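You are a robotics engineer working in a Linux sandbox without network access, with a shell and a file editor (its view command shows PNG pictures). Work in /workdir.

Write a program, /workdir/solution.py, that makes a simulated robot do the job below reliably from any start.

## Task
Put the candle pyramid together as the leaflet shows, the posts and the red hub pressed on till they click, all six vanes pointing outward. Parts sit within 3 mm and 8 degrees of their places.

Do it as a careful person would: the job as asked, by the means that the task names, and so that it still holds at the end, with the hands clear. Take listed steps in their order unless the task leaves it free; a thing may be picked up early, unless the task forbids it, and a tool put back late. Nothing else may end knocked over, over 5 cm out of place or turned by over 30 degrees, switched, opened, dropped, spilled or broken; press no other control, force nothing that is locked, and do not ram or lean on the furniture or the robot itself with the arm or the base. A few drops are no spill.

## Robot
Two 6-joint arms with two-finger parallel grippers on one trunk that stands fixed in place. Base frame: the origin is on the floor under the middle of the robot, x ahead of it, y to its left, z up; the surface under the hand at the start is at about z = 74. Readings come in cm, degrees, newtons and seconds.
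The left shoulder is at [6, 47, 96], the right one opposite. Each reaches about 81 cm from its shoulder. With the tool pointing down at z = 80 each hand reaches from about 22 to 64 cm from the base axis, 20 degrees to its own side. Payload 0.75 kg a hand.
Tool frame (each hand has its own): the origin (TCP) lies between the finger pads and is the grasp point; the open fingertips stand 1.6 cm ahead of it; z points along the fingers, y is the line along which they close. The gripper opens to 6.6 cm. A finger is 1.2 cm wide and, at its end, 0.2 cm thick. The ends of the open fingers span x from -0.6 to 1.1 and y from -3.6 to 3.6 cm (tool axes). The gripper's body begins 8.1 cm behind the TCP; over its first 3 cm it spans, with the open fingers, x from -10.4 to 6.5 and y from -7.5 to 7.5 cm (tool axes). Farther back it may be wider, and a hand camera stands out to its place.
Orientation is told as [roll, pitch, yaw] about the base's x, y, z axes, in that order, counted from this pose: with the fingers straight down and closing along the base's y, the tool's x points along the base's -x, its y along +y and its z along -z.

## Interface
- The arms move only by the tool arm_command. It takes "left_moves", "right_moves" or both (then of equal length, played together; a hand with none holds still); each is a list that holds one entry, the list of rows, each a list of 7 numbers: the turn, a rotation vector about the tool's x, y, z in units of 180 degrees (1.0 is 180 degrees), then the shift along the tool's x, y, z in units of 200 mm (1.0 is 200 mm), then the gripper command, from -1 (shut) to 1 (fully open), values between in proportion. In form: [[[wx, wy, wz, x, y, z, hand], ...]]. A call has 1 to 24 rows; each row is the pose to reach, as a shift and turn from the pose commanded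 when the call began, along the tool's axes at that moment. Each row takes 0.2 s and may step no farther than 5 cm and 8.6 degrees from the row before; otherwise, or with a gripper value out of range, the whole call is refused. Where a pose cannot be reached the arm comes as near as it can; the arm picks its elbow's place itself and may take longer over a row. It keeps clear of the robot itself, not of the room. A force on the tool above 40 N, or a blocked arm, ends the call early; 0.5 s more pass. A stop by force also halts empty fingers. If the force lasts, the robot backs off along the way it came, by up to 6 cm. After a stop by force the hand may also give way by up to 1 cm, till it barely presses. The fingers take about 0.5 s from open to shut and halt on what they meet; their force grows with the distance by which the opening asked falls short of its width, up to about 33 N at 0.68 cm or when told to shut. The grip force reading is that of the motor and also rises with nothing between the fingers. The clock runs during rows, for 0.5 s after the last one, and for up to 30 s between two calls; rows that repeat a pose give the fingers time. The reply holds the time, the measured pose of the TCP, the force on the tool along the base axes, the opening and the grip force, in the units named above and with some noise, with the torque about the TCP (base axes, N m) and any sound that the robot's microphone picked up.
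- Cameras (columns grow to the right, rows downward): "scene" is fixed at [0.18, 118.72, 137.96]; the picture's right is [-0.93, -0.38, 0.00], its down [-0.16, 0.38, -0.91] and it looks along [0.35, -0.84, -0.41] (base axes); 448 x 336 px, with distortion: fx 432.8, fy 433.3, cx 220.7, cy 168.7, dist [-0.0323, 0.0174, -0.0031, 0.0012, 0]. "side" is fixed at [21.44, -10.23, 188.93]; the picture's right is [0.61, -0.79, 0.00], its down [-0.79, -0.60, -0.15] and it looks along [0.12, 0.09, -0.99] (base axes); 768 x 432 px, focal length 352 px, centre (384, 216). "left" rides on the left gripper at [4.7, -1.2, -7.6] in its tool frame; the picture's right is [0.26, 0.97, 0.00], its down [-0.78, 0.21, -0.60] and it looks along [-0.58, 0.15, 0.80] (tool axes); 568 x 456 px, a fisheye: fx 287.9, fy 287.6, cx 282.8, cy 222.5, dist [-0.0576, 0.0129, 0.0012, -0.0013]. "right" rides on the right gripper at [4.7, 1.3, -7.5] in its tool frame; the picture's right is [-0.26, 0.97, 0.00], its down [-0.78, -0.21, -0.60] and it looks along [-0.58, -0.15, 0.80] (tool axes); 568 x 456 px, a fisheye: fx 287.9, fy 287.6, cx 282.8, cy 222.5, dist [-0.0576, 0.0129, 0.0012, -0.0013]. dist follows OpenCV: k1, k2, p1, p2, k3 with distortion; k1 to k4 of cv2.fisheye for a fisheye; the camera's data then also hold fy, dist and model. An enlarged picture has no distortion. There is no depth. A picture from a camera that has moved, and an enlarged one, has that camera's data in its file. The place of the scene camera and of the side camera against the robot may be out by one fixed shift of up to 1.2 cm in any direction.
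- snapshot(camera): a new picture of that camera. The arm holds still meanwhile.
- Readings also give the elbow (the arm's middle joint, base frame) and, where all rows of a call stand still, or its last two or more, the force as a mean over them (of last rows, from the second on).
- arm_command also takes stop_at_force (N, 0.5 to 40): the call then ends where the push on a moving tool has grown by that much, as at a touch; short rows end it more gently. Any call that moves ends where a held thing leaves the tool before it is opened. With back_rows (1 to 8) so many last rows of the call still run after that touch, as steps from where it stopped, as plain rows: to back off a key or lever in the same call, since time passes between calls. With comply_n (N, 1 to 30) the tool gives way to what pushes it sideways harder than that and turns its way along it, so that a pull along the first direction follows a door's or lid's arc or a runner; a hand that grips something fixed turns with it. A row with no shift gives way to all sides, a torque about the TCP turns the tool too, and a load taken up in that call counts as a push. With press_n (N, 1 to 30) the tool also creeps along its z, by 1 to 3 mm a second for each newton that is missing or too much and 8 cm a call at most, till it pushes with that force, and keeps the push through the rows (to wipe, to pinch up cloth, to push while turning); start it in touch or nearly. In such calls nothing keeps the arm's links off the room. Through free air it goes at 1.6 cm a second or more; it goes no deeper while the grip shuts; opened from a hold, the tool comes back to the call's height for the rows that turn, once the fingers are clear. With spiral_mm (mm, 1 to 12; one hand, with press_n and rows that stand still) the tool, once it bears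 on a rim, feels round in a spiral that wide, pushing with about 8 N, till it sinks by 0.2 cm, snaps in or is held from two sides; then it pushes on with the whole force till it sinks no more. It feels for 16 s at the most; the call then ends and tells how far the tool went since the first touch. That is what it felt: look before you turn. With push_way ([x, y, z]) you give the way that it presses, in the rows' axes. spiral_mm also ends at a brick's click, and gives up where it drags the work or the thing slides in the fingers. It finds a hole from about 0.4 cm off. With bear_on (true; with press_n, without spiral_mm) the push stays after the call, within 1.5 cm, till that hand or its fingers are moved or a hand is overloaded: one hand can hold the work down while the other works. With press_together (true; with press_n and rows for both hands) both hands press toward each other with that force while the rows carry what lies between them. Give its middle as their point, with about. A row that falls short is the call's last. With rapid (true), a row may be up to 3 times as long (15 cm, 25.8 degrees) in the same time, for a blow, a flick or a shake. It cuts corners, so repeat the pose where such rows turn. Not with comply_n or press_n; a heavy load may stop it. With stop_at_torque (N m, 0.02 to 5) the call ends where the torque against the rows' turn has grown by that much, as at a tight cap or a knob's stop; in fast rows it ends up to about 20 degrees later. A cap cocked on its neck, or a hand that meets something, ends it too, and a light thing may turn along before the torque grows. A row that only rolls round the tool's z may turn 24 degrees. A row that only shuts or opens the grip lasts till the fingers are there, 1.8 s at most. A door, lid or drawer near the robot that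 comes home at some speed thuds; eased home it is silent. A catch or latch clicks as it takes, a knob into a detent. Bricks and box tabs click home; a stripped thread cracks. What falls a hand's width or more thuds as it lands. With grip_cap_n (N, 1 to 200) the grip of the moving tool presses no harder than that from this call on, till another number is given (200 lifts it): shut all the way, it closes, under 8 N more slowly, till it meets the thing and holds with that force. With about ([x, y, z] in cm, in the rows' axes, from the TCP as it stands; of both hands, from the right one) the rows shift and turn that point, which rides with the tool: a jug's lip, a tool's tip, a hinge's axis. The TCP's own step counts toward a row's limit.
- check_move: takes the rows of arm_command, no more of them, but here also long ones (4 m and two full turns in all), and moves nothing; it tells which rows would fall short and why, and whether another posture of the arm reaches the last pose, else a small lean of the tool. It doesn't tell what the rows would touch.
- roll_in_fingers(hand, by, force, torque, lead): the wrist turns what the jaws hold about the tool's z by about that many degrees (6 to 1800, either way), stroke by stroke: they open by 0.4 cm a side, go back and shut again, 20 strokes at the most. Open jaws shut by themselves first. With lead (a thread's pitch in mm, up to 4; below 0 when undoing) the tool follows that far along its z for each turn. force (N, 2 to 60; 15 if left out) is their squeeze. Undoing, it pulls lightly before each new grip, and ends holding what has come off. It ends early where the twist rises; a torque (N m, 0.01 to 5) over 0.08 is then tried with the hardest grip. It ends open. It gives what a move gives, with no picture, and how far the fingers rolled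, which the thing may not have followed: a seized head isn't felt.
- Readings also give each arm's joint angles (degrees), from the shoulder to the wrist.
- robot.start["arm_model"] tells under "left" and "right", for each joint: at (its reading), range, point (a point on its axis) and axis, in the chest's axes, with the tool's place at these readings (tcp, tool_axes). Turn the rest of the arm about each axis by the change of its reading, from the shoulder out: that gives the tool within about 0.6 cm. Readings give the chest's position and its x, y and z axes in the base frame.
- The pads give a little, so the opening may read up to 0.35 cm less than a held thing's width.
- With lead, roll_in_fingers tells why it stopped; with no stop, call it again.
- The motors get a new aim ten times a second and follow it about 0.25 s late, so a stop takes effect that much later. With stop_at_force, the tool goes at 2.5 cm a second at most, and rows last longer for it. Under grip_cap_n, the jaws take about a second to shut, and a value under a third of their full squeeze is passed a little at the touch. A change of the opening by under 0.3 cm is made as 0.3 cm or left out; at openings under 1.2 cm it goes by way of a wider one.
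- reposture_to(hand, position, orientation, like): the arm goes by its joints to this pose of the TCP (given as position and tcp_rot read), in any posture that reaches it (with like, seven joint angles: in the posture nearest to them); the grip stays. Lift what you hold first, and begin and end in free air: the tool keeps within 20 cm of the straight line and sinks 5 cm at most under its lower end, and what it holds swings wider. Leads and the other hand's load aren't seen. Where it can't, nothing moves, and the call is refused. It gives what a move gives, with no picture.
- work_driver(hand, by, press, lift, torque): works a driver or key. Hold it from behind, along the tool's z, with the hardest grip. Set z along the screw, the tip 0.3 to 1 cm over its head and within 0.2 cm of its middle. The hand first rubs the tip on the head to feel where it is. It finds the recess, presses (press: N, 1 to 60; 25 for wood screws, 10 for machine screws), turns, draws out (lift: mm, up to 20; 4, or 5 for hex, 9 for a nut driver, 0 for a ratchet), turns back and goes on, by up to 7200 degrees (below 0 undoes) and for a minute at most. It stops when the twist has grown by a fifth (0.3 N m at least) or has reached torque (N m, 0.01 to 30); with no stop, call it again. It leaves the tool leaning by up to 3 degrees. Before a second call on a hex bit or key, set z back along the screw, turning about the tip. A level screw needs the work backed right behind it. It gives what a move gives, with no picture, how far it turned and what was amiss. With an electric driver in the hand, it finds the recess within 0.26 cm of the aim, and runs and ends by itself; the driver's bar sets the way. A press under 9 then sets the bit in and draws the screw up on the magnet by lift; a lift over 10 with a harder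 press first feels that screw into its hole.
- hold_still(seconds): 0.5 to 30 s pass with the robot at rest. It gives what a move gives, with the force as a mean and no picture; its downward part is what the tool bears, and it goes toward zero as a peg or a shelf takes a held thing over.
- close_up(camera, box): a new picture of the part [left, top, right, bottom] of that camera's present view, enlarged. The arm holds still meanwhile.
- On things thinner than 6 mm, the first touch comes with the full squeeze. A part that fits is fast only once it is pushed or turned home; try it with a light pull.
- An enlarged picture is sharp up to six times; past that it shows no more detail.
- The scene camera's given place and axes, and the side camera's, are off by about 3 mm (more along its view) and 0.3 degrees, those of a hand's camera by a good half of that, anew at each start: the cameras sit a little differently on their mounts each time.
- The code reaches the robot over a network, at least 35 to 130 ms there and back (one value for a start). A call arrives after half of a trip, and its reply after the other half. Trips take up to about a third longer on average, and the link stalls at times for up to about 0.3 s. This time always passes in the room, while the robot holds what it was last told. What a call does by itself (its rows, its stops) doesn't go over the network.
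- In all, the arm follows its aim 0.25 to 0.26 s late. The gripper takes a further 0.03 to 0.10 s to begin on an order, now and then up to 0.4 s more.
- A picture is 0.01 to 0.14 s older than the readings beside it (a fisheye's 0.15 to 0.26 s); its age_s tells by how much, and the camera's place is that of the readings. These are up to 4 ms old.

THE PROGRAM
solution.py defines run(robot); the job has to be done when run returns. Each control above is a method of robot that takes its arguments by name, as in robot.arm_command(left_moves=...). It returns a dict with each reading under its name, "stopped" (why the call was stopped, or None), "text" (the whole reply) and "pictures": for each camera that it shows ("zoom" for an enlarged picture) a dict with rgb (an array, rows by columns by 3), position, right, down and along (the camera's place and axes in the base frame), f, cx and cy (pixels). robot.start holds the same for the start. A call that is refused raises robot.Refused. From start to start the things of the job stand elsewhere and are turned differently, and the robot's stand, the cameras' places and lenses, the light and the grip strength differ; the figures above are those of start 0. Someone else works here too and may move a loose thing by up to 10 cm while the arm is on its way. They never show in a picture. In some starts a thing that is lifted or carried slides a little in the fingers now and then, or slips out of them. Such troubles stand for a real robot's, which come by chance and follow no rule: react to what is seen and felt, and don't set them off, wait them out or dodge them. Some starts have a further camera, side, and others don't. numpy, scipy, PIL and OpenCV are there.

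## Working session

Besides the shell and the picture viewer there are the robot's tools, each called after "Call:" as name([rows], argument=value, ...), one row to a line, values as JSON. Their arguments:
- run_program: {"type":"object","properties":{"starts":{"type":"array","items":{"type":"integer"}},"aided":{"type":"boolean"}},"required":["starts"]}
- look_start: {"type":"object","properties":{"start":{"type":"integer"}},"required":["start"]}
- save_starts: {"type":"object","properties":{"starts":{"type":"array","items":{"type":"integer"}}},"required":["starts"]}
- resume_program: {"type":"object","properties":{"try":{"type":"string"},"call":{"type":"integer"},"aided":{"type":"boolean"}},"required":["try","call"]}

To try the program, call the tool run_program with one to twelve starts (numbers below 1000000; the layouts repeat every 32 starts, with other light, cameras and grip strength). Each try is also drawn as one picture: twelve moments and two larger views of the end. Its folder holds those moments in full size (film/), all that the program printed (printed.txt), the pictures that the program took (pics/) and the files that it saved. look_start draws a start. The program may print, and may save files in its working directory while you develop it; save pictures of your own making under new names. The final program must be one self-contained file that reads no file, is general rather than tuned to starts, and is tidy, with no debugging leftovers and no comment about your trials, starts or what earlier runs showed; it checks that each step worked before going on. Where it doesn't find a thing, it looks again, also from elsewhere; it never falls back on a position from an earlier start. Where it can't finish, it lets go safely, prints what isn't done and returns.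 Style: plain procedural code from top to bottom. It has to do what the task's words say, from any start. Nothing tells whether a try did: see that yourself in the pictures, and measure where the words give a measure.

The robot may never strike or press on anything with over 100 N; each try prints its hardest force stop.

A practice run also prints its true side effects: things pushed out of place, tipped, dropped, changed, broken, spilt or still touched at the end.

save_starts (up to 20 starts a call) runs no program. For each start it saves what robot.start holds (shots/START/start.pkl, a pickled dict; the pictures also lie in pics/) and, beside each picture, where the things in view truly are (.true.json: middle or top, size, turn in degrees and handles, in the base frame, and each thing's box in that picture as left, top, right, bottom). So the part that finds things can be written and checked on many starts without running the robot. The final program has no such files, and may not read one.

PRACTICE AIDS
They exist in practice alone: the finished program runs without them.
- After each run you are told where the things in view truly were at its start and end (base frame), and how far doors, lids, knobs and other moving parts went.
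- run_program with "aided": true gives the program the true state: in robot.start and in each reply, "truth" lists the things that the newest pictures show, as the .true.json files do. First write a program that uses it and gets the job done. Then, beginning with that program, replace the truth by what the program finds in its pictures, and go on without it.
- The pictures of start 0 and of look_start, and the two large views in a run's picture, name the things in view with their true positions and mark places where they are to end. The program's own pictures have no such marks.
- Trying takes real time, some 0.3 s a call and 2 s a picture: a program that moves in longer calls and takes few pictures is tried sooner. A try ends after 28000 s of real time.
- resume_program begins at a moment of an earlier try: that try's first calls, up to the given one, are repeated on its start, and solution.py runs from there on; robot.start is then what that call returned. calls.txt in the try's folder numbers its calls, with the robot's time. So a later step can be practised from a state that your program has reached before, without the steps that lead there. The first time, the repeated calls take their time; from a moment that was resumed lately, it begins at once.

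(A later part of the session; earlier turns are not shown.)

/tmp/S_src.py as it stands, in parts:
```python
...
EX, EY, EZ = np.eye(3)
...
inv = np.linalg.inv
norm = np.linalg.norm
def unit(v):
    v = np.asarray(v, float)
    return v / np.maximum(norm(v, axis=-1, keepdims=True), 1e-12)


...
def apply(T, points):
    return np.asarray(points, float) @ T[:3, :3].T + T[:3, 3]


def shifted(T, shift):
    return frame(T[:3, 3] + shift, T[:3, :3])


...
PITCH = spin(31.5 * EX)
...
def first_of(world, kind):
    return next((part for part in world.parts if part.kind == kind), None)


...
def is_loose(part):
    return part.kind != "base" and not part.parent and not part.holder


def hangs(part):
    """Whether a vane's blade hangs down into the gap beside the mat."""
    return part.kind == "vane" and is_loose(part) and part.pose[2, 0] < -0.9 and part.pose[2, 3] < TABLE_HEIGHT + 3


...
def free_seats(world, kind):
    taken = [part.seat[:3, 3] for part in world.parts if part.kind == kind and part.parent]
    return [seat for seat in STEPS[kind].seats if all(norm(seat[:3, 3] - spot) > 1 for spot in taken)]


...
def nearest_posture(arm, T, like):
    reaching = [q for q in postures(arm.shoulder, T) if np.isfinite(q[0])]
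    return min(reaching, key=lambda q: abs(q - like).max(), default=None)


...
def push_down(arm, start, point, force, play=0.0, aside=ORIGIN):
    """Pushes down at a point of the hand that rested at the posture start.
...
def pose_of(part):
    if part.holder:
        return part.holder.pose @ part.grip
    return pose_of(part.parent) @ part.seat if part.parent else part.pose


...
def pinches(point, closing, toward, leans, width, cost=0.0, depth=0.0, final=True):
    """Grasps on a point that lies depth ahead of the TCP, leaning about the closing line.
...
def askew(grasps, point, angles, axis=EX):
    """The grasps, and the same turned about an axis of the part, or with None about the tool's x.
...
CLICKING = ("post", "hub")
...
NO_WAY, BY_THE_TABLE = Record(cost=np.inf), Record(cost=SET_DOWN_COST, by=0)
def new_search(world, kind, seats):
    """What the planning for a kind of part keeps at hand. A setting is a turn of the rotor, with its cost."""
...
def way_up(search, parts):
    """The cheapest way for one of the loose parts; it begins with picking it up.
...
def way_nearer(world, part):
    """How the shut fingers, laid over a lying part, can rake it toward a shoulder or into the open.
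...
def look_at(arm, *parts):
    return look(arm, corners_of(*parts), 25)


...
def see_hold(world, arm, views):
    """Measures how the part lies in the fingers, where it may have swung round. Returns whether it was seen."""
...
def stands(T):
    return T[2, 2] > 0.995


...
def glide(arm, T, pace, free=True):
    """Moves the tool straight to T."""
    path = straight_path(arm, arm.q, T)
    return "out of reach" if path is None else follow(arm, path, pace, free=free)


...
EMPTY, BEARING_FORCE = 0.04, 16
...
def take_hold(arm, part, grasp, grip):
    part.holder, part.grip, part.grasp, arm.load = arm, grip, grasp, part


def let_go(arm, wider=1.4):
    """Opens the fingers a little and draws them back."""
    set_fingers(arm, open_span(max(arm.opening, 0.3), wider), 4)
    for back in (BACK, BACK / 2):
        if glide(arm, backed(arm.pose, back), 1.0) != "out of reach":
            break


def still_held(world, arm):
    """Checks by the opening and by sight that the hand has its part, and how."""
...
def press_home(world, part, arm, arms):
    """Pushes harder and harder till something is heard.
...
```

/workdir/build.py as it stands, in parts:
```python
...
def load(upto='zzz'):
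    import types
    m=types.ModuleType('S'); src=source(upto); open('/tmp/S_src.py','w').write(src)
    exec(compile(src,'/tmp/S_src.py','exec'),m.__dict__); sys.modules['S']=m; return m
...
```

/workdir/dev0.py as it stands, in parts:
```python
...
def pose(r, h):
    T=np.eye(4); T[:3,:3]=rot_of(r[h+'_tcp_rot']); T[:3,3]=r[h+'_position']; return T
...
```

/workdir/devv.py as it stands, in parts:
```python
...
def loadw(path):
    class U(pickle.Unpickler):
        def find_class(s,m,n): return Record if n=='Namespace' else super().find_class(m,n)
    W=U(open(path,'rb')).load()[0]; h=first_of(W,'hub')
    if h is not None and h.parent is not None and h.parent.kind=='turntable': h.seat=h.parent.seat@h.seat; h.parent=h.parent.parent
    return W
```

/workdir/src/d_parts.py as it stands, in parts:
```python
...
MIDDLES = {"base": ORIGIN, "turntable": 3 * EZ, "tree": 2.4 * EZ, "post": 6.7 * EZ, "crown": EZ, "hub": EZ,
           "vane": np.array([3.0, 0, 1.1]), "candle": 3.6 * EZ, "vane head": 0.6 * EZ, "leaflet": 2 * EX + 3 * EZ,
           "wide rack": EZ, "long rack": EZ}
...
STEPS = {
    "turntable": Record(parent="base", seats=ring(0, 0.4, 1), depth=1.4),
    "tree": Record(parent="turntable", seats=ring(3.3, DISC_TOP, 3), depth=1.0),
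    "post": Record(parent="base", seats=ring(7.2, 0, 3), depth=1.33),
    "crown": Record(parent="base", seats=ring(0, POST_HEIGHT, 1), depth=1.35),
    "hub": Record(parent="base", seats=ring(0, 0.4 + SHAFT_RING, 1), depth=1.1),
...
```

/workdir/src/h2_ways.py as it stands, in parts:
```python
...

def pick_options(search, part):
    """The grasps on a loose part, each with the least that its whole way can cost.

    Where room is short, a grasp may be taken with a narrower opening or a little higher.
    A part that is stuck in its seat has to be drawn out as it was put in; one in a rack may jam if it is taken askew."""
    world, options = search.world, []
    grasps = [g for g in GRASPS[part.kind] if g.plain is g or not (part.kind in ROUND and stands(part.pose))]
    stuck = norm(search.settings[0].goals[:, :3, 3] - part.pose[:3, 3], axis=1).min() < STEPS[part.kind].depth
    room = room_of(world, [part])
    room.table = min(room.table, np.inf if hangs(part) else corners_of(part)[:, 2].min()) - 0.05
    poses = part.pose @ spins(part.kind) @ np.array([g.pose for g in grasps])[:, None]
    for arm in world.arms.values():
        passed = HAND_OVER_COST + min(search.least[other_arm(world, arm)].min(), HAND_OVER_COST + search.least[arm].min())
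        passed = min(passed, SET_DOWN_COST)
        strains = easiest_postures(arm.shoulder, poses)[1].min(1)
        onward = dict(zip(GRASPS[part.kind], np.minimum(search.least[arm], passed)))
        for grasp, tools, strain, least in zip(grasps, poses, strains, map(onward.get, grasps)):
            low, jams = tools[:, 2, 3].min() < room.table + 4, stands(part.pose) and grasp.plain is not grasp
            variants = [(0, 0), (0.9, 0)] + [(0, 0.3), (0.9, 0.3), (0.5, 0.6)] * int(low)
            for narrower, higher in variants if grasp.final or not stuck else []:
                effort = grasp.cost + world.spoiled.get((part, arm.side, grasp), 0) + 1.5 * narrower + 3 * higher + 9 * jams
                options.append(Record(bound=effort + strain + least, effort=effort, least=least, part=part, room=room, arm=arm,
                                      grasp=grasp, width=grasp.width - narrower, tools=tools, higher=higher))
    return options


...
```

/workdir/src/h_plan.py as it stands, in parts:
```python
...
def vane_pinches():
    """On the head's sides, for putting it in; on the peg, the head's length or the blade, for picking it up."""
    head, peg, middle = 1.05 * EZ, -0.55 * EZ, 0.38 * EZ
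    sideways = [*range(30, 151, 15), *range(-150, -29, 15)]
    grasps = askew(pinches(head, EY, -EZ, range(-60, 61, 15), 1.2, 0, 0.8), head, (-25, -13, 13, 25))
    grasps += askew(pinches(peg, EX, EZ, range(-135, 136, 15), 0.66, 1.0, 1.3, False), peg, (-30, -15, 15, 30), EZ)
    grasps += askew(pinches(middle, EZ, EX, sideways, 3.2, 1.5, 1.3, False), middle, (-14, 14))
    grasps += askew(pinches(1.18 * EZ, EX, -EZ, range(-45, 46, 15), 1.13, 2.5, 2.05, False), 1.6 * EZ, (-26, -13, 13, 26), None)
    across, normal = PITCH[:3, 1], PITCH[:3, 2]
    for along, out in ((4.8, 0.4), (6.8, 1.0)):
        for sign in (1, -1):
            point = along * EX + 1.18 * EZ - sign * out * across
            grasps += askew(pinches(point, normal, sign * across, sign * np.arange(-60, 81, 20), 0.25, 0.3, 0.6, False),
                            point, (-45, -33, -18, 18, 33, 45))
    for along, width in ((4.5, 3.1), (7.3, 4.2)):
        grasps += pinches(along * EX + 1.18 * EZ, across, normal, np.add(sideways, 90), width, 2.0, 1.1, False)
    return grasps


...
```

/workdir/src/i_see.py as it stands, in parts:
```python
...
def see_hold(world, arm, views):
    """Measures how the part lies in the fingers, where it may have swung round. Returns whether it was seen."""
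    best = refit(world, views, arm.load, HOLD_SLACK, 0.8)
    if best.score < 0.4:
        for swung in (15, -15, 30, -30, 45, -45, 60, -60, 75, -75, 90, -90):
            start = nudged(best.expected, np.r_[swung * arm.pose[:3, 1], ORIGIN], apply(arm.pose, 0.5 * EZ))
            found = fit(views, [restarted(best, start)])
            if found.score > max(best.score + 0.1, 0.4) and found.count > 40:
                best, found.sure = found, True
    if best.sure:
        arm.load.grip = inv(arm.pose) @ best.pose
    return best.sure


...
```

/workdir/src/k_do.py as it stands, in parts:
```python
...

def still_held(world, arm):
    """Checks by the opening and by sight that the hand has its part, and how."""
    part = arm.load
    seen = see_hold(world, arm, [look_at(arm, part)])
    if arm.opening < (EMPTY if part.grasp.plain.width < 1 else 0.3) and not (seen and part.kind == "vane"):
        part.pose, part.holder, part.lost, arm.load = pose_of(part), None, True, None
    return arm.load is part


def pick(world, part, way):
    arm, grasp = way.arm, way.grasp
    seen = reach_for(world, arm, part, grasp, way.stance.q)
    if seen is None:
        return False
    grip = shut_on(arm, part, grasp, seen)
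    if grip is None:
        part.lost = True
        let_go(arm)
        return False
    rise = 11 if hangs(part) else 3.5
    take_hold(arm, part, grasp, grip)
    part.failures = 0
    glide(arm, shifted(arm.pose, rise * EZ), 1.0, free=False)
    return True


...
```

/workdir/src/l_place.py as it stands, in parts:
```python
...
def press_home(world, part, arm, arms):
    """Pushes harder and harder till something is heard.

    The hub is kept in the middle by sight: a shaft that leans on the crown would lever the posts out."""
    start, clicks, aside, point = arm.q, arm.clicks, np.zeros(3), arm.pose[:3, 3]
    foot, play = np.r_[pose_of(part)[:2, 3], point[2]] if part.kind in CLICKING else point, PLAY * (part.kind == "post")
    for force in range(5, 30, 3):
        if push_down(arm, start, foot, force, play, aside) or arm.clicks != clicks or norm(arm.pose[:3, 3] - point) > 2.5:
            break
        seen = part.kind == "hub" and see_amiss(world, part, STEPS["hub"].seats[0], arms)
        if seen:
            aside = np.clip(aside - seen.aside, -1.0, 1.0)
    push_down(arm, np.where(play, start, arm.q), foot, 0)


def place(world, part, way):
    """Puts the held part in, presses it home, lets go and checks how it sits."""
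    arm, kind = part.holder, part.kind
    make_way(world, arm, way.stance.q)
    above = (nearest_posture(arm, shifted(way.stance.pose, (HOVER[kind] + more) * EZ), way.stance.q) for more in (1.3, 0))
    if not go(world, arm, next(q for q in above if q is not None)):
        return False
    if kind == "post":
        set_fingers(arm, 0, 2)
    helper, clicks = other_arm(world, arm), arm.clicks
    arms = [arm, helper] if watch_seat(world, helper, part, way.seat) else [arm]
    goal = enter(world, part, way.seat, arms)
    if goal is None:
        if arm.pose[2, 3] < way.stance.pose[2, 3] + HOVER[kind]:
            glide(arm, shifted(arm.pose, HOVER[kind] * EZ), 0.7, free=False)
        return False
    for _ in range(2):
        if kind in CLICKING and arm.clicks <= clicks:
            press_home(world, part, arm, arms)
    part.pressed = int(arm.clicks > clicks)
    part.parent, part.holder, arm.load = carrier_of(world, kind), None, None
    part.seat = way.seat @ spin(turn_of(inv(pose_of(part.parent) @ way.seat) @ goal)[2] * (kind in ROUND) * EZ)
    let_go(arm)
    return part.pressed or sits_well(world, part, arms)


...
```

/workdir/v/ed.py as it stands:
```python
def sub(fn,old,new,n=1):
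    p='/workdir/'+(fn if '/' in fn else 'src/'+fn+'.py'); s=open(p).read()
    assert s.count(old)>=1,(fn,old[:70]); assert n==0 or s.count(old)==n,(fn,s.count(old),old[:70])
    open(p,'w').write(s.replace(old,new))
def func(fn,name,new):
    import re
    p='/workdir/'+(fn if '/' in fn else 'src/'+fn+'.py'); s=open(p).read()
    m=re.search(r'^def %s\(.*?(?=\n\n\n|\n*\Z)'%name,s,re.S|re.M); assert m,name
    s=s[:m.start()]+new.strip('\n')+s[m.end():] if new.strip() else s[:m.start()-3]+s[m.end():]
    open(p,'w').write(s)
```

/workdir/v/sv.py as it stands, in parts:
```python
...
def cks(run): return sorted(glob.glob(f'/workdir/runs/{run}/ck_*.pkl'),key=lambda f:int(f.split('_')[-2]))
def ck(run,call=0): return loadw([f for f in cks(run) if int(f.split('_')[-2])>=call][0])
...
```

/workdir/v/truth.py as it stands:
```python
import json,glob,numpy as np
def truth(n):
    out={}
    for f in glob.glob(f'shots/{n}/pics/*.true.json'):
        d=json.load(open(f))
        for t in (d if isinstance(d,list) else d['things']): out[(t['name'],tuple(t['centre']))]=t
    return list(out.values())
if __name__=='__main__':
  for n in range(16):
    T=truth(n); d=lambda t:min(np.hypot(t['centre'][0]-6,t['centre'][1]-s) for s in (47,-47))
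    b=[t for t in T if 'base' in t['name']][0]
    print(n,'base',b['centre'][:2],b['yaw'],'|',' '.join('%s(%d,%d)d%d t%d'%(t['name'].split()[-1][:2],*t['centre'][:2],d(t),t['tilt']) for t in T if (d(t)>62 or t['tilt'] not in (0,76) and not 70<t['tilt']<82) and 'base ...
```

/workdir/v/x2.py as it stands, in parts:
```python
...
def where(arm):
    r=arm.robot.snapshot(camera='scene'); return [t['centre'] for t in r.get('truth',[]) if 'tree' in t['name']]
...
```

```bash
cd /workdir && tar czf /tmp/bak/src_1455.tgz src v/*.py && cat > /tmp/e.py <<'EOF'
from ed import *
# hub click
sub('l_place','''    """Pushes harder and harder till something is heard.

    The hub is kept''','''    """Pushes harder and harder till something is heard. Returns whether the part bore the hardest push in silence.

    The hub is kept''')
sub('l_place','''    for force in range(5, 30, 3):
        if push_down(arm, start, foot, force, play, aside) or arm.clicks != clicks or norm(arm.pose[:3, 3] - point) > 2.5:
            break
''','''    for force in range(5, 30, 3):
        ended = push_down(arm, start, foot, force, play, aside) or arm.clicks != clicks or norm(arm.pose[:3, 3] - point) > 2.5
        if ended:
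            break
''')
sub('l_place','''    push_down(arm, np.where(play, start, arm.q), foot, 0)
''','''    push_down(arm, np.where(play, start, arm.q), foot, 0)
    return not ended and arm.clicks == clicks
''')
sub('l_place','''    for _ in range(2):
        if kind in CLICKING and arm.clicks <= clicks:
            press_home(world, part, arm, arms)
''','''    silent = [press_home(world, part, arm, arms) for _ in range(2) if kind in CLICKING and arm.clicks <= clicks]
    # A hub that twice bears the hardest push is home: its click came between two calls.
    arm.clicks += kind == "hub" and silent == [True, True]
''')
# racked vanes
sub('h_plan','''    across, normal = PITCH[:3, 1], PITCH[:3, 2]
''','''    grasps += pinches(1.72 * EZ, EX, -EZ, (-60, 60), 1.13, 2.0, 1.75, False)
    across, normal = PITCH[:3, 1], PITCH[:3, 2]
''')
sub('h2_ways','''            low, jams = tools[:, 2, 3].min() < room.table + 4, stands(part.pose) and grasp.plain is not grasp
''','''            low = tools[:, 2, 3].min() < room.table + 4
            jams = is_racked(part) and (grasp.plain is not grasp or abs(grasp.pose[0, 3]) > 2.5)
''')
sub('h2_ways','''one in a rack may jam if it is taken askew."""''','''a vane may jam in its rack if it is taken askew
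    or by its blade."""''')
sub('h2_ways','''def pick_options(search, part):''','''def is_racked(part):
    return part.kind == "vane" and stands(part.pose)


def pick_options(search, part):''')
sub('k_do','''def pick(world, part, way):''','''def draw_out(arm, peg):
    """Pulls a peg out of its rack by force alone: lifted by position, a leaning hand also pushes sideways and jams it."""
    start, T, risen = arm.q, arm.pose, 0.0
    for force in (3, 5, 5, 6, 7, 8, 10, 10):
        q = nearest_posture(arm, shifted(T, risen * EZ), start)
        if risen > 1.4 or arm.opening < 0.3 or q is None or push_down(arm, q, peg + risen * EZ, -force):
            break
        risen = max(arm.pose[2, 3] - T[2, 3], 0)
    push_down(arm, arm.q, peg, 0)
    return risen > 1.4 and arm.opening > 0.3


def pick(world, part, way):''')
sub('k_do','''    rise = 11 if hangs(part) else 3.5
    take_hold(arm, part, grasp, grip)
    part.failures = 0
    glide(arm, shifted(arm.pose, rise * EZ), 1.0, free=False)
''','''    lifted = shifted(arm.pose, (11 if hangs(part) else 3.5) * EZ)
    if is_racked(part) and not grasp.final and not draw_out(arm, part.pose[:3, 3]):
        let_go(arm)
        return False
    take_hold(arm, part, grasp, grip)
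    part.failures = 0
    glide(arm, lifted, 1.0, free=False)
''')
func('k_do','still_held','''def still_held(world, arm):
    """Checks by the opening and by sight that the hand has its part, and how. A vane's blade is too thin to be felt."""
    part, thin = arm.load, arm.load.grasp.plain.width < 1
    score = see_hold(world, arm, [look_at(arm, part)])
    if arm.opening < (EMPTY if thin else 0.3) and not (part.kind == "vane" and score > (0.25 if thin else 0.45)):
        part.pose, part.holder, part.lost, arm.load = pose_of(part), None, True, None
    return arm.load is part
''')
sub('i_see','''Returns whether it was seen."""''','''Returns how well it was seen."""''')
sub('i_see','''        arm.load.grip = inv(arm.pose) @ best.pose
    return best.sure
''','''        arm.load.grip = inv(arm.pose) @ best.pose
    return best.score * best.sure
''')
EOF
./py /tmp/e.py; grep -n "def hangs" -A4 src/*.py; W=220 v/L 053_start117 660 900 | cut -c1-200 | head -150
```

```text
src/d_parts.py:119:def hangs(part):
src/d_parts.py-120-    """Whether a vane's blade hangs down into the gap beside the mat."""
src/d_parts.py-121-    return part.kind == "vane" and is_loose(part) and part.pose[2, 0] < -0.9 and part.pose[2, 3] < TABLE_HEIGHT + 3
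src/d_parts.py-122-
src/d_parts.py-123-
[660 1151s]     shut 200 0.78 26.0
[662 1155s] pick vane False open [4.89, 2.18] clicks 4 (41s)
[671 1173s]   d171 fit vane r 0.77 n859 turn [0.5 1.  1.6] shift [ 0.1   0.03 -0.02] 0.1s
[671 1173s]   d172 fit candle r 0.87 n238 turn [-0.3 -0.9  0. ] shift [ 0.09 -0.05 -0.11] 0.1s
[671 1173s]   d173 fit candle r 0.86 n228 turn [ 0.3  0.5 -0. ] shift [-0.01 -0.03  0.03] 0.2s
[671 1173s]   d174 fit candle r 0.92 n233 turn [-0.2  1.  -0. ] shift [-0.05 -0.01  0.02] 0.2s
[671 1173s] take_stock True views 4  (1s)
[671 1173s] look_for_lost parts 25 (28s)
[671 1173s] next_way == vane cost 9.3 pick by 0 right tilt 42 w1.5/0.2 at [ 46. -38.] (11s)
[673 1186s]   d175 fit vane r 0.78 n218 turn [-0.2 -0.6  0. ] shift [ 0.01 -0.04 -0.03] 0.0s
[675 1187s]   d176 fit vane r 0.72 n403 turn [ 0.  -0.2 -0.2] shift [ 0.    0.02 -0.04] 0.1s
[679 1193s]   settle [-17.  43. -18.] [ 6. -2.  7.] -> [-17.  42. -18.] [ 6. -3.  8.]
[680 1199s]     shut 200 1.25 26.1
[682 1204s] pick vane False open [4.89, 2.63] clicks 4 (40s)
[690 1219s]   d177 fit post r 0.73 n359 turn [ 0.4 -0.5  0. ] shift [0.08 0.16 0.12] 0.2s
[690 1219s]   d178 fit vane r 0.74 n859 turn [0.1 0.7 0.6] shift [ 0.11 -0.38  0.1 ] 0.1s
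[690 1219s]   d179 fit candle r 0.91 n175 turn [ 0.2  0.6 -0. ] shift [-0.03  0.05 -0.04] 0.0s
[690 1219s]   d180 fit candle r 0.90 n184 turn [ 0.5  0.3 -0. ] shift [-0.03  0.06 -0.01] 0.0s
[690 1219s]   d181 fit candle r 0.92 n245 turn [ 1.1 -0.5  0. ] shift [ 0.    0.1  -0.05] 0.1s
[690 1219s] take_stock True views 4  (1s)
[690 1219s] look_for_lost parts 25 (27s)
[690 1219s] next_way == vane cost 8.4 pick by 0 right tilt 42 w1.5/0.2 at [ 46. -38.] (10s)
[693 1235s]   d182 fit vane r 0.82 n217 turn [-0.1 -0.5 -0.1] shift [-0.07 -0.03 -0.02] 0.0s
[695 1236s]   d183 fit vane r 0.72 n432 turn [-0.3 -1.5 -1.5] shift [ 0.08 -0.05  0.09] 0.1s
[696 1238s]   settle [ 4. -1.  6.] [ 8.  0. -4.] -> [ 4. -1.  6.] [ 8.  0. -4.]
[697 1240s]     shut 200 0.34 26.1
[698 1242s] pick vane True open [4.89, 0.08] clicks 4 (41s)
[699 1242s]   d184 fit vane r 0.83 n40 turn [-4.2  7.6  8.7] shift [ 0.2   0.27 -0.05] 0.0s
[699 1242s] next_way == vane cost 4.4 pass by 0 w1.2 (0s)
[703 1252s]   d185 fit vane l 0.85 n159 turn [-0.1  0.   1.6] shift [ 0.62 -0.31  0.36] 0.1s
[705 1254s]   d186 fit vane l 0.82 n314 turn [0.1 0.  0.1] shift [-0.01  0.01  0.02] 0.1s
[706 1256s]   settle [13.  7.  4.] [-3.  9.  1.] -> [13.  7.  4.] [-3.  9.  1.]
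[707 1258s]     shut 200 1.12 26.1
[709 1262s] hand_over vane True open [1.12, 1.69] clicks 4 (43s)
[710 1262s]   d187 fit vane l 0.76 n135 turn [ 1.1 -0.   0.4] shift [0.13 0.01 0.01] 0.1s
[710 1262s] next_way == vane cost 1.1 place by 0 tilt 45 (0s)
[715 1276s]   d189 seat vane 2 0.65/407 [  3.   9. 372.] [-0.3  0.4  0.2]
[718 1279s]   d191 seat vane 2 0.64/403 [  0.  20. 218.] [ 0.2 -1.2 -0.1]
[724 1285s]   d193 amiss vane 0.62/385 0.67/18 0.76/90 0.72/82 [4. 1.] h 64 lean 1.3
[728 1289s]   d194 amiss vane 0.62/371 0.72/35 [17. 20.] h 0 lean 1.6
[731 1293s]   d195 amiss vane 0.57/374 0.80/188 [10. 13.] h 1 lean 2.4
[731 1293s] sits_well vane True (3s)
[731 1293s] place vane True open [2.5, 6.6] clicks 4 (88s)
[731 1293s] next_way == vane cost 14.3 drag by 0 right [-4.33 -2.5   0.  ] (4s)
[733 1306s]   d196 fit vane r 0.77 n214 turn [-1.2 -2.4 -0. ] shift [0.08 0.1  0.04] 0.1s
[735 1308s]   d197 fit vane r 0.73 n362 turn [-0.1 -0.   0.2] shift [ 0.    0.03 -0.03] 0.2s
[737 1311s]   settle [ -1. -15.   3.] [-6. -2.  4.] -> [ 0. -5.  4.] [-3. -0.  3.]
[740 1319s] drag vane False open [2.5, 0.0] clicks 4 (46s)
[749 1342s]   d198 fit base r 0.69 n1002 turn [-0.2 -0.2 -0.1] shift [ 0.09 -0.08  0.02] 0.4s
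[749 1342s]   d199 fit turntable r 0.77 n630 turn [-0.1 -0.3 12.2] shift [ 0.   -0.01 -0.  ] 2.3s
[749 1342s]   d200 fit tree r 0.65 n159 turn [-0.4  0.3  0. ] shift [-0.05 -0.01 -0.01] 0.1s
[749 1342s]   d201 fit tree r 0.70 n78 turn [ 0.  -0.7  0. ] shift [ 0.18  0.07 -0.13] 0.0s
[749 1342s]   d202 fit tree r 0.49 n35 turn [ 0.6 -0.8 -0. ] shift [-0.12 -0.02 -0.13] 0.0s
[749 1342s]   d203 fit post r 0.81 n187 turn [-0.8 -0.4  0. ] shift [-0.05  0.06  0.18] 0.1s
[749 1342s]   d204 fit post r 0.75 n398 turn [-0.2 -0.2 -0. ] shift [-0.05  0.04  0.11] 0.1s
[749 1342s]   d205 fit crown r 0.79 n338 turn [1.3 2.8 0.2] shift [-0.13  0.11  0.  ] 0.1s
[749 1342s]   d206 fit hub r 0.62 n745 turn [  1.2  -2.1 173.7] shift [-0.06  0.03  0.05] 2.4s
[749 1342s]   d207 fit vane r 0.56 n361 turn [2.  1.5 0.3] shift [ 0.06 -0.04 -0.03] 0.1s
[749 1342s]   d208 fit vane r 0.53 n488 turn [ 5.4 -3.6  0.3] shift [0.29 0.08 0.04] 0.2s
[749 1342s]   d209 fit vane r 0.78 n369 turn [ 2.3 -1.   0.2] shift [ 0.   -0.09 -0.03] 0.1s
[749 1342s] take_stock False views 4 leaf wide wide wide long long vane? cand cand cand (3s)
[779 1401s]   d210 fit base l 0.69 n2342 turn [-0.1 -0.   0.2] shift [ 0.01 -0.05  0.05] 0.6s
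[779 1401s]   d211 fit turntable l 0.72 n1921 turn [ -0.3   0.  120.1] shift [ 0.03 -0.01 -0.  ] 6.3s
[779 1401s]   d212 fit tree l 0.63 n304 turn [ 0.4 -0.7 -0. ] shift [-0.02  0.05 -0.06] 0.2s
[779 1401s]   d213 fit tree l 0.70 n515 turn [-0.3 -0.8  0. ] shift [-0.06  0.   -0.  ] 0.2s
[779 1401s]   d214 fit tree r 0.65 n504 turn [-0.3 -1.4 -0.2] shift [-0.04  0.02 -0.01] 0.2s
[779 1401s]   d215 fit post l 0.62 n994 turn [-0.   0.2  0. ] shift [-0.05  0.04  0.08] 0.4s
[779 1401s]   d216 fit post r 0.73 n536 turn [ 0.1 -0.2 -0. ] shift [-0.01  0.03  0.16] 0.3s
[779 1401s]   d217 fit post r 0.71 n849 turn [-0.1 -0.1  0. ] shift [-0.04  0.06  0.08] 0.3s
[779 1401s]   d218 fit crown l 0.65 n1261 turn [-0.4 -0.7 -0.4] shift [-0.1   0.12  0.08] 0.4s
[779 1401s]   d219 fit hub l 0.55 n2531 turn [  0.1  -0.9 180. ] shift [-0.03  0.08 -0.03] 11.7s
[779 1401s]   d220 fit vane l 0.74 n766 turn [-2.3 -1.6  0.4] shift [ 0.01  0.01 -0.03] 0.2s
[779 1401s]   d221 fit vane r 0.52 n546 turn [ 4.7 -4.   0.3] shift [0.31 0.13 0.  ] 0.3s
[779 1401s]   d222 fit vane r 0.66 n717 turn [2.1 1.2 0.2] shift [ 0.06  0.04 -0.05] 0.2s
[779 1401s]   d223 fit vane r 0.75 n468 turn [-2.9  0.8  0.3] shift [ 0.04  0.11 -0.01] 0.2s
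[779 1401s]   d224 fit vane l 0.62 n952 turn [ 2.8 -1.1  0.4] shift [-0.04 -0.12 -0.02] 0.2s
[779 1401s]   d225 fit vane r 0.64 n954 turn [-0.9 -4.2  0. ] shift [-0.05  0.02 -0.01] 0.3s
[779 1401s]   d226 fit candle l 0.81 n126 turn [-0.6  1.1  0. ] shift [ 0.2  -0.3  -0.01] 0.0s
[779 1401s] take_stock False views 16 leaf wide wide wide long long vane? cand cand cand (7s)
[829 1509s]   d227 fit base r 0.69 n2267 turn [-0.1 -0.1 -0. ] shift [-0.02 -0.06  0.05] 0.6s
[829 1509s]   d228 fit turntable r 0.75 n1578 turn [-0.1 -0.2 -0.1] shift [ 0.02 -0.02  0.  ] 6.9s
[829 1509s]   d229 fit tree l 0.61 n271 turn [-0.1 -0.1  0. ] shift [-0.01  0.04 -0.08] 0.3s
[829 1509s]   d230 fit tree r 0.68 n465 turn [-0.2 -1.1 -0.1] shift [-0.06  0.    0.01] 0.3s
[829 1509s]   d231 fit tree r 0.69 n371 turn [ 0.  -1.4 -0.1] shift [-0.06  0.   -0.01] 0.3s
[829 1509s]   d232 fit post r 0.63 n949 turn [-0.1  0.9  0. ] shift [-0.03  0.02  0.1 ] 0.3s
[829 1509s]   d233 fit post l 0.63 n524 turn [0.2 0.3 0. ] shift [0.09 0.02 0.02] 0.3s
[829 1509s]   d234 fit post r 0.72 n961 turn [-0.1 -0.1 -0. ] shift [-0.03  0.05  0.08] 0.2s
[829 1509s]   d235 fit crown r 0.73 n1010 turn [ 0.2 -0.  -0. ] shift [-0.12  0.14  0.08] 0.4s
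[829 1509s]   d236 fit hub r 0.52 n2560 turn [ 0.5 -0.4 -0.1] shift [-0.01  0.06 -0.03] 6.5s
[829 1509s]   d237 fit vane l 0.77 n1129 turn [-2.3 -2.   0.4] shift [ 0.02 -0.01 -0.04] 0.3s
[829 1509s]   d238 fit vane r 0.56 n837 turn [ 4.8 -6.1 -0.4] shift [ 0.35  0.19 -0.04] 0.2s
[829 1509s]   d239 fit vane r 0.63 n850 turn [2.3 1.3 0.2] shift [ 0.1   0.03 -0.04] 0.2s
[829 1509s]   d240 fit vane l 0.77 n827 turn [-2.8  1.2  0.4] shift [ 0.02  0.11 -0.02] 0.2s
[829 1509s]   d241 fit vane l 0.62 n951 turn [ 2.8 -1.1  0.4] shift [-0.05 -0.11 -0.02] 0.2s
[829 1509s]   d242 fit vane l 0.64 n869 turn [-0.9 -3.4  0.7] shift [-0.03 -0.08 -0.02] 0.2s
[829 1509s]   d243 fit candle l 0.82 n275 turn [ 0.1 -0.4  0. ] shift [0.02 0.04 0.03] 0.1s
[829 1509s]   d244 fit candle l 0.76 n291 turn [ 0.2 -0.5  0. ] shift [ 0.02  0.05 -0.07] 0.1s
[829 1509s]   d245 fit candle r 0.85 n318 turn [ 0.1 -0.5 -0. ] shift [-0.21  0.27  0.01] 0.1s
[829 1509s] take_stock True views 36  (2s)
[829 1509s] look_for_lost parts 25 (332s)
[829 1509s] next_way == vane NO WAY (1s)
[838 1543s]   d246 fit base r 0.75 n1258 turn [ 0.  -0.2 -0.3] shift [ 0.01 -0.03  0.04] 0.6s
[838 1543s]   d247 fit turntable r 0.80 n1072 turn [-0.1 -0.2 -0.1] shift [-0.01 -0.02  0.01] 2.5s
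[838 1543s]   d248 fit tree r 0.77 n255 turn [-0.2 -0.3  0. ] shift [-0.01  0.    0.01] 0.1s
[838 1543s]   d249 fit tree r 0.76 n292 turn [-0.1 -0.2 -0. ] shift [-0.03 -0.01  0.  ] 0.1s
[838 1543s]   d250 fit tree r 0.70 n60 turn [ 0.6 -0.7  0. ] shift [-0.    0.08 -0.03] 0.0s
[838 1543s]   d251 fit post r 0.78 n265 turn [-0.3 -0.3 -0. ] shift [-0.03  0.08  0.12] 0.1s
[838 1543s]   d252 fit post r 0.74 n198 turn [-0.2 -0.   0. ] shift [-0.07  0.01  0.14] 0.1s
[838 1543s]   d253 fit vane r 0.58 n562 turn [-0.8  0.3  0.2] shift [-0.03 -0.18 -0.01] 0.1s
[838 1543s] take_stock True views 4  (0s)
[838 1543s] look_for_lost parts 25 (48s)
[838 1543s] next_way == vane cost 41.8 drag by 0 right [-0. -7.  0.] (1s)
[841 1560s]   d254 fit vane r 0.78 n181 turn [ 0.  -8.2 -2.5] shift [0.03 0.19 0.01] 0.1s
[843 1562s]   d255 fit vane r 0.90 n227 turn [ 0.3 -0.2 -0.1] shift [ 0.   -0.03 -0.01] 0.0s
[847 1568s]   settle [  3.  -7. -17.] [-4. -3.  4.] -> [  6.  -9. -14.] [-0. -2. -0.]
[850 1577s] drag vane False open [6.58, 0.0] clicks 4 (53s)
[864 1603s]   d256 fit base r 0.75 n896 turn [-0.2 -0.  -0.1] shift [-0.04 -0.01  0.07] 0.3s
[864 1603s]   d257 fit turntable r 0.78 n805 turn [ 0.  -0.3  0.3] shift [ 0.   -0.01  0.03] 2.2s
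[864 1603s]   d258 fit tree r 0.76 n151 turn [ 0.1  0.  -0. ] shift [-0.03 -0.03  0.03] 0.1s
[864 1603s]   d259 fit tree r 0.78 n243 turn [ 0.2 -0.6  0. ] shift [-0.03 -0.01  0.02] 0.1s
[864 1603s]   d260 fit tree r 0.77 n214 turn [-0.2 -0.3 -0. ] shift [-0.04 -0.01  0.03] 0.1s
[864 1603s]   d261 fit post r 0.80 n188 turn [-0.1 -0.4 -0. ] shift [-0.03 -0.    0.18] 0.1s
[864 1603s]   d262 fit post r 0.69 n329 turn [-0.2 -0.1 -0. ] shift [-0.03  0.01  0.14] 0.1s
[864 1603s]   d263 fit crown r 0.78 n395 turn [-0.4 -0.1  0.3] shift [-0.11  0.05  0.06] 0.1s
[864 1603s]   d264 fit hub r 0.68 n819 turn [1.  0.9 0.2] shift [-0.02  0.06  0.11] 2.0s
[864 1603s]   d265 fit vane r 0.11 n683 turn [ 0.2 -4.  -0.9] shift [-0.25 -0.09  0.16] 0.1s
[864 1603s]   d266 fit vane r 0.71 n300 turn [ 2.4 -1.2  0.5] shift [ 0.05 -0.1   0.01] 0.1s
[864 1603s] take_stock False views 4 leaf wide wide wide long long vane? cand cand cand (3s)
[894 1654s]   d267 fit base l 0.69 n1989 turn [-0.1  0.2  0.5] shift [-0.03 -0.06  0.07] 1.5s
[894 1654s]   d268 fit turntable l 0.68 n1992 turn [-0.2  0.  -0.4] shift [ 0.04 -0.02  0.01] 6.7s
[894 1654s]   d269 fit tree l 0.69 n363 turn [-0.7  0.3  0. ] shift [-0.01  0.02 -0.1 ] 0.4s
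[894 1654s]   d270 fit tree l 0.69 n512 turn [-0.1 -0.7 -0.1] shift [-0.    0.01  0.02] 0.3s
[894 1654s]   d271 fit tree r 0.73 n495 turn [-0.5  0.2 -0.1] shift [-0.01  0.02 -0.04] 0.3s
[894 1654s]   d272 fit post l 0.63 n906 turn [-0.3  0.4  0. ] shift [0.09 0.03 0.08] 0.5s
[894 1654s]   d273 fit post l 0.58 n779 turn [0.3 0.8 0. ] shift [0.05 0.01 0.03] 0.4s
[894 1654s]   d274 fit post r 0.68 n959 turn [-0.4 -0.1 -0. ] shift [-0.07  0.08  0.14] 0.3s
[894 1654s]   d275 fit crown l 0.74 n1482 turn [-0.3  0.7 -0.4] shift [-0.05  0.09  0.07] 0.8s
[894 1654s]   d276 fit hub r 0.54 n2301 turn [ 0.3  0.6 -0.7] shift [ 0.12  0.08 -0.06] 13.5s
[894 1654s]   d277 fit vane l 0.12 n923 turn [ 0.3 -4.9  1.5] shift [-0.01 -0.13  0.25] 0.5s
[894 1654s]   d278 fit vane l 0.63 n580 turn [1.6 1.4 2.2] shift [ 0.26 -0.17 -0.12] 0.3s
[894 1654s]   d279 fit vane r 0.82 n387 turn [-3.1  0.5  0.8] shift [ 0.02 -0.12 -0.16] 0.3s
[894 1654s]   d280 fit vane l 0.59 n776 turn [ 2.2 -0.2  0.4] shift [-0.   -0.09 -0.03] 0.2s
[894 1654s]   d281 fit vane r 0.62 n773 turn [ 0.5 -3.4  0.7] shift [-0.14 -0.16  0.01] 0.2s
[894 1654s]   d282 fit candle l 0.70 n73 turn [-0.5  0.1 -0. ] shift [ 0.02 -0.11 -0.01] 0.0s
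[894 1654s]   d283 fit candle l 0.72 n190 turn [-0.4 -0.1  0. ] shift [0.02 0.05 0.06] 0.1s
[894 1654s] take_stock False views 16 leaf wide wide wide long long vane? cand cand cand (6s)
```

```bash
cd /workdir && grep -n "next_way == vane\|  : vane\|  : base\|  : cand\|  : wide\|  : long" runs/053_start117/log.txt | cut -c1-150; cat > /tmp/t.py <<'EOF'
from sv import *
import time
for call in (391,731,829):
    W=ck('053_start117',call); base=first_of(W,'base'); print(call,'base',base.pose[:3,3])
    loose=[p for p in W.parts if p.kind=='vane' and is_loose(p)]
    s=new_search(W,'vane',free_seats(W,'vane'))
    for p in loose:
        t=time.time(); w=way_up(s,[p]); d=way_nearer(W,p) if not stands(p.pose) else NO_WAY
        print('  ',p.pose[:3,3].round(1),p.pose[:3,0].round(2),p.pose[:3,2].round(2),'up %.1f'%w.cost,'drag %.1f'%d.cost,getattr(d,'shift',''),'%.0fs'%(time.time()-t))
EOF
./py /tmp/t.py
```

```text
3:[75 124s]   : base [47.2 -2.4 76.4] [0. 0. 1.]
5:[75 124s]   : wide rack [38.  17.2 73.9] [0. 0. 1.]
6:[75 124s]   : wide rack [ 33.3 -37.   74. ] [-0.  0.  1.]
7:[75 124s]   : wide rack [36.3 31.4 74. ] [ 0. -0.  1.]
8:[75 124s]   : long rack [ 52.1 -19.4  74. ] [0. 0. 1.]
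9:[75 124s]   : long rack [ 51.9 -33.9  74.2] [-0.  0.  1.]
19:[75 124s]   : vane [ 40.1 -36.4  74.8] [ 0.89 -0.38  0.26]
20:[75 124s]   : vane [64.7 -5.5 74.6] [-0.96 -0.03  0.28]
21:[75 124s]   : vane [ 45.1 -19.4  76.1] [-0.02 -0.04  1.  ]
22:[75 124s]   : vane [ 45.3 -37.   75.3] [-0.23  0.53  0.82]
23:[75 124s]   : vane [ 53.2 -27.6  74.9] [-0.07  0.99  0.09]
24:[75 124s]   : vane [ 62.2 -40.4  74.8] [0.57 0.78 0.26]
25:[75 124s]   : candle [ 33.3 -42.3  74.1] [-0.  0.  1.]
26:[75 124s]   : candle [ 33.4 -36.8  74. ] [-0.  0.  1.]
27:[75 124s]   : candle [ 33.6 -31.5  73.9] [-0.03  0.04  1.  ]
193:[391 638s] next_way == vane cost 1.6 pick by 0 right tilt 17 w1.2/1.2 at [ 45. -19.] (0s)
200:[402 653s] next_way == vane cost 0.8 place by 0 tilt 16 (0s)
210:[436 698s] next_way == vane cost 4.9 pick by 0 right tilt 37 w0.2/0.2 at [ 53. -28.] (2s)
217:[445 714s] next_way == vane cost 4.3 pass by 0 w1.2 (0s)
224:[460 748s] next_way == vane cost 0.3 place by 0 tilt 31 (0s)
232:[485 785s] next_way == vane cost 7.4 pick by 30 right tilt 28 w0.8/0.2 at [ 62. -40.] (8s)
238:[497 813s] next_way == vane cost 5.5 pick by 0 right tilt 28 w0.8/0.2 at [ 62. -40.] (2s)
245:[505 828s] next_way == vane cost 4.3 pass by 0 w1.2 (0s)
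252:[518 853s] next_way == vane cost 0.6 place by 0 tilt 30 (0s)
260:[541 886s] next_way == vane cost 10.3 pick by 60 right tilt 24 w1.5/0.2 at [ 40. -36.] (12s)
266:[551 912s] next_way == vane cost 7.9 pick by 0 right tilt 24 w1.5/0.2 at [ 40. -36.] (6s)
273:[559 931s] next_way == vane cost 4.4 pass by 0 w1.2 (0s)
280:[571 958s] next_way == vane cost 1.2 place by 0 tilt 28 (0s)
288:[593 992s] next_way == vane cost 10.6 pick by 60 right tilt 44 w1.5/0.2 at [ 45. -37.] (9s)
294:[603 1018s] next_way == vane cost 8.2 pick by 0 right tilt 44 w1.5/0.2 at [ 45. -37.] (7s)
308:[625 1069s] next_way == vane cost 7.9 pick by 0 right tilt 41 w1.5/0.2 at [ 46. -37.] (5s)
323:[648 1119s] next_way == vane cost 8.1 pick by 0 right tilt 44 w1.5/0.2 at [ 46. -38.] (10s)
335:[671 1173s] next_way == vane cost 9.3 pick by 0 right tilt 42 w1.5/0.2 at [ 46. -38.] (11s)
348:[690 1219s] next_way == vane cost 8.4 pick by 0 right tilt 42 w1.5/0.2 at [ 46. -38.] (10s)
355:[699 1242s] next_way == vane cost 4.4 pass by 0 w1.2 (0s)
362:[710 1262s] next_way == vane cost 1.1 place by 0 tilt 45 (0s)
370:[731 1293s] next_way == vane cost 14.3 drag by 0 right [-4.33 -2.5   0.  ] (4s)
427:[829 1509s] next_way == vane NO WAY (1s)
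438:[838 1543s] next_way == vane cost 41.8 drag by 0 right [-0. -7.  0.] (1s)
391 base [47.06 -2.32 76.41]
   [ 40.1 -36.4  74.8] [-0.41 -0.91  0.08] [ 0.89 -0.38  0.26] up 7.9 drag 41.1 [-0. -7.  0.] 4s
   [64.7 -5.5 74.6] [-0.01  1.    0.08] [-0.96 -0.03  0.28] up 15.8 drag 14.7 [-1.5 -2.6  0. ] 1s
   [ 45.1 -19.4  76.1] [-0.01 -1.   -0.04] [-0.02 -0.04  1.  ] up 1.6 drag inf  0s
   [ 45.3 -37.   75.3] [ 0.91  0.42 -0.02] [-0.23  0.53  0.82] up 8.0 drag 40.8 [ 3.5  -6.06  0.  ] 7s
   [ 53.2 -27.6  74.9] [0.99 0.05 0.12] [-0.07  0.99  0.09] up 4.9 drag 41.8 [ 3. -0.  0.] 0s
   [ 62.2 -40.4  74.8] [ 0.79 -0.61  0.08] [0.57 0.78 0.26] up 5.4 drag 41.5 [-4.33 -2.5   0.  ] 0s
731 base [46.96 -2.23 76.41]
   [64.7 -5.7 74.6] [-0.   1.   0.1] [-0.96 -0.03  0.29] up 18.9 drag 14.3 [-4.33 -2.5   0.  ] 2s
829 base [47.04 -2.27 76.41]
   [60.9 -7.8 74.6] [-0.01  0.99  0.16] [-0.99 -0.04  0.14] up inf drag inf  1s
```

```bash
cd /workdir && for d in runs/*_start21 runs/*_start53 runs/*_start85; do echo == $d; tail -3 $d/printed.txt | cut -c1-150; [ -f $d/log.txt ] && grep -n "next_way == vane\|drag vane\|pick vane\|set_down" $d/log.txt | tail -12 | cut -c1-140; done; echo; grep -l "drag" runs/0[3-5]*/log.txt | while read f; do echo $f $(grep "next_way.*drag" $f | awk '{print $5,$7,$12,$13,$14}' | tr '\n' ';'); done
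```

```text
== runs/039_start21
Not done: 1 x vane, 3 x candle, 1 x click
367:[768 1349s] next_way == vane NO WAY (0s)
384:[781 1370s] next_way == vane NO WAY (0s)
401:[789 1390s] next_way == vane NO WAY (0s)
415:[797 1411s] next_way == vane NO WAY (0s)
428:[808 1432s] next_way == vane NO WAY (1s)
444:[818 1453s] next_way == vane NO WAY (0s)
460:[826 1473s] next_way == vane NO WAY (0s)
473:[834 1494s] next_way == vane NO WAY (1s)
489:[842 1512s] next_way == vane NO WAY (0s)
503:[856 1539s] next_way == vane NO WAY (0s)
515:[867 1561s] next_way == vane NO WAY (0s)
529:[878 1585s] next_way == vane NO WAY (0s)
== runs/040_start53
Not done: 1 x vane, 3 x candle
380:[815 1424s] next_way == vane NO WAY (0s)
390:[823 1439s] next_way == vane NO WAY (0s)
405:[834 1460s] next_way == vane NO WAY (0s)
415:[845 1488s] next_way == vane NO WAY (0s)
430:[853 1507s] next_way == vane NO WAY (0s)
445:[862 1532s] next_way == vane NO WAY (0s)
460:[871 1557s] next_way == vane NO WAY (0s)
471:[880 1578s] next_way == vane NO WAY (0s)
486:[888 1596s] next_way == vane NO WAY (0s)
501:[896 1614s] next_way == vane NO WAY (0s)
511:[904 1635s] next_way == vane NO WAY (0s)
518:[916 1659s] next_way == vane NO WAY (0s)
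== runs/042_start85
stopped by request at 14 parts
318:[716 1241s] drag vane False open [2.48, 0.0] clicks 4 (38s)
328:[725 1262s] next_way == vane cost 13.6 drag by 0 right [-3.5  -6.06  0.  ] (0s)
332:[735 1289s] drag vane False open [2.48, 0.0] clicks 4 (37s)
343:[743 1305s] next_way == vane cost 14.9 drag by 0 right [-3.5  -6.06  0.  ] (2s)
347:[752 1335s] drag vane False open [2.48, 0.0] clicks 4 (50s)
356:[760 1351s] next_way == vane cost 18.3 drag by 0 right [-2.   -3.46  0.  ] (0s)
359:[765 1363s] drag vane False open [2.48, 0.0] clicks 4 (21s)
360:[765 1363s] next_way == vane cost 17.3 drag by 0 right [-3.5  -6.06  0.  ] (1s)
364:[775 1381s] drag vane False open [2.48, 0.0] clicks 4 (29s)
414:[859 1552s] next_way == vane NO WAY (0s)
430:[868 1588s] next_way == vane NO WAY (0s)
440:[879 1612s] next_way == vane NO WAY (0s)
== runs/050_start85
restored /workdir/runs/042_start85/ck_705_1211.9.pkl 0.29 1213.1
stopped by request at 15 parts
1:[706 1213s] next_way == vane cost 14.7 drag by 0 right [-1.5 -2.6  0. ] (1s)
8:[717 1244s] drag vane False open [2.48, 0.0] clicks 4 (41s)
16:[727 1266s] next_way == vane cost 12.5 drag by 0 right [-1.81 -6.76  0.  ] (1s)
23:[736 1296s] drag vane False open [2.48, 0.0] clicks 4 (43s)
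32:[744 1312s] next_way == vane cost 18.9 pick by 120 right tilt 44 w1.1/1.1 at [ 61. -13.] (4s)
38:[755 1338s] next_way == vane cost 16.5 pick by 0 right tilt 30 w1.5/0.2 at [ 61. -13.] (3s)
43:[766 1363s] pick vane True open [2.48, 0.07] clicks 4 (35s)
45:[767 1363s] next_way == vane cost 4.3 pass by 0 w1.2 (0s)
52:[779 1392s] next_way == vane cost 0.6 place by 0 tilt 27 (0s)

runs/042_start65/log.txt vane 11.4 [-6.06 -3.5 0.;vane 12.3 [-6.06 -3.5 0.;vane 13.3 [-6.06 -3.5 0.;
runs/042_start73/log.txt vane 11.9 [-4.95 -4.95 0.;vane 13.8 [-1.81 -6.76 0.;vane 14.3 [-3.5 -6.06 0.;vane 15.4 [-3.5 -6.06 0.;vane 11.8 [-6.06 -3.5 0.;vane 12.8 [-6.06 -3.5 0.;
runs/042_start85/log.txt vane 11.9 [-3.5 -6.06 0.;vane 13.6 [-3.5 -6.06 0.;vane 14.9 [-3.5 -6.06 0.;vane 18.3 [-2. -3.46 0.;vane 17.3 [-3.5 -6.06 0.;
runs/042_start86/log.txt vane 11.5 [-7. 0. 0.];vane 12.4 [-7. 0. 0.];vane 13.5 [-7. 0. 0.];vane 14.4 [-7. 0. 0.];vane 15.5 [-7. 0. 0.];vane 16.5 [-7. 0. 0.];candle 40.5 [-1.81 -6.76 0.;
runs/050_start85/log.txt vane 14.7 [-1.5 -2.6 0.;vane 12.5 [-1.81 -6.76 0.;
runs/051_start105/log.txt vane 12.1 [-6.76 -1.81 0.;vane 12.5 [-4.95 -4.95 0.;
runs/053_start117/log.txt vane 14.3 [-4.33 -2.5 0.;vane 41.8 [-0. -7. 0.];
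```

```bash
cd /workdir && cat > /tmp/t.py <<'EOF'
from sv import *
import time
seen={}
for d in sorted(glob.glob('/workdir/runs/0[3-5]*_start*')):
    n=int(d.split('start')[1]); f=cks(os.path.basename(d))
    if f and int(f[0].split('_')[-2])<140: seen[n%32]=f[0]
print(sorted(seen))
for n in sorted(seen):
    try: W=loadw(seen[n])
    except Exception as e: print(n,'ERR',e); continue
    mid=first_of(W,'base').pose[:2,3]; out=[]
    for p in W.parts:
        if p.kind in STEPS and is_loose(p):
            s=apply(p.pose,MIDDLES[p.kind])[:2]; r=[]
            for a in W.arms.values():
                way=s-a.shoulder[:2]; u=unit(way); m=mid-a.shoulder[:2]
                r.append((norm(way),abs(u[0]*m[1]-u[1]*m[0]),norm(way)-m@u))
            if all(x[0]>74 or (x[1]<20 and x[2]>0) for x in r): out.append('%s%s %s %s'%(p.kind,'^'*int(stands(p.pose)),s.round(),np.round(r).astype(int).tolist()))
    print(n,mid.round(),out)
EOF
./py /tmp/t.py; grep -n "^MIDDLES" -A3 src/*.py; grep -n "def carrier_of" -A12 src/d_parts.py; grep -n "^STEPS" -A12 src/d_parts.py
```

```text
[0, 1, 2, 3, 4, 5, 6, 7, 8, 9, 10, 11, 12, 13, 14, 15, 16, 17, 18, 19, 20, 21, 22, 23, 24, 25, 26, 27, 28, 29, 30, 31]
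0 [46.  4.] []
1 [47. -2.] []
2 [53. -8.] []
3 [ 55. -11.] []
4 [41. -5.] []
5 [48.  3.] []
6 [43. -7.] []
7 [42. -2.] ['tree^ [57.  5.] [[66, 15, 7], [73, 5, 15]]']
8 [41. -7.] []
9 [45.  3.] ['tree^ [65. -1.] [[75, 10, 17], [75, 15, 13]]', 'tree^ [63. 12.] [[66, 18, 10], [82, 6, 19]]']
10 [50.  0.] []
11 [42. -8.] []
12 [53.  3.] []
13 [45. -7.] []
14 [49. -1.] []
15 [48. -2.] []
16 [50.  3.] []
17 [52. -2.] []
18 [51. -2.] []
19 [44. -7.] []
20 [52.  2.] []
21 [47. -2.] ['vane [64. -3.] [[76, 11, 13], [73, 10, 13]]']
22 [42. -8.] []
23 [54. -4.] []
24 [42. -3.] []
25 [50.  2.] []
26 [53.  3.] []
27 [46. -3.] []
28 [54. -2.] ['vane [ 79. -30.] [[106, 1, 37], [75, 33, 18]]']
29 [46. -3.] []
30 [52.  3.] ['tree^ [68.  5.] [[74, 11, 12], [81, 8, 14]]']
31 [42. -8.] []
src/d_parts.py:86:MIDDLES = {"base": ORIGIN, "turntable": 3 * EZ, "tree": 2.4 * EZ, "post": 6.7 * EZ, "crown": EZ, "hub": EZ,
src/d_parts.py-87-           "vane": np.array([3.0, 0, 1.1]), "candle": 3.6 * EZ, "vane head": 0.6 * EZ, "leaflet": 2 * EX + 3 * EZ,
src/d_parts.py-88-           "wide rack": EZ, "long rack": EZ}
src/d_parts.py-89-
111:def carrier_of(world, kind):
112-    return first_of(world, STEPS[kind].parent)
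113-
114-
115-def is_loose(part):
116-    return part.kind != "base" and not part.parent and not part.holder
117-
118-
119-def hangs(part):
120-    """Whether a vane's blade hangs down into the gap beside the mat."""
121-    return part.kind == "vane" and is_loose(part) and part.pose[2, 0] < -0.9 and part.pose[2, 3] < TABLE_HEIGHT + 3
122-
123-
96:STEPS = {
97-    "turntable": Record(parent="base", seats=ring(0, 0.4, 1), depth=1.4),
98-    "tree": Record(parent="turntable", seats=ring(3.3, DISC_TOP, 3), depth=1.0),
99-    "post": Record(parent="base", seats=ring(7.2, 0, 3), depth=1.33),
100-    "crown": Record(parent="base", seats=ring(0, POST_HEIGHT, 1), depth=1.35),
101-    "hub": Record(parent="base", seats=ring(0, 0.4 + SHAFT_RING, 1), depth=1.1),
102-    "vane": Record(parent="hub", seats=ring(3.2, HUB_TOP, 6), depth=1.2),
103-    "candle": Record(parent="base", seats=ring(8.8, 0.21, 3, 60), depth=1.29),
104-}
105-
106-
107-def first_of(world, kind):
108-    return next((part for part in world.parts if part.kind == kind), None)
```

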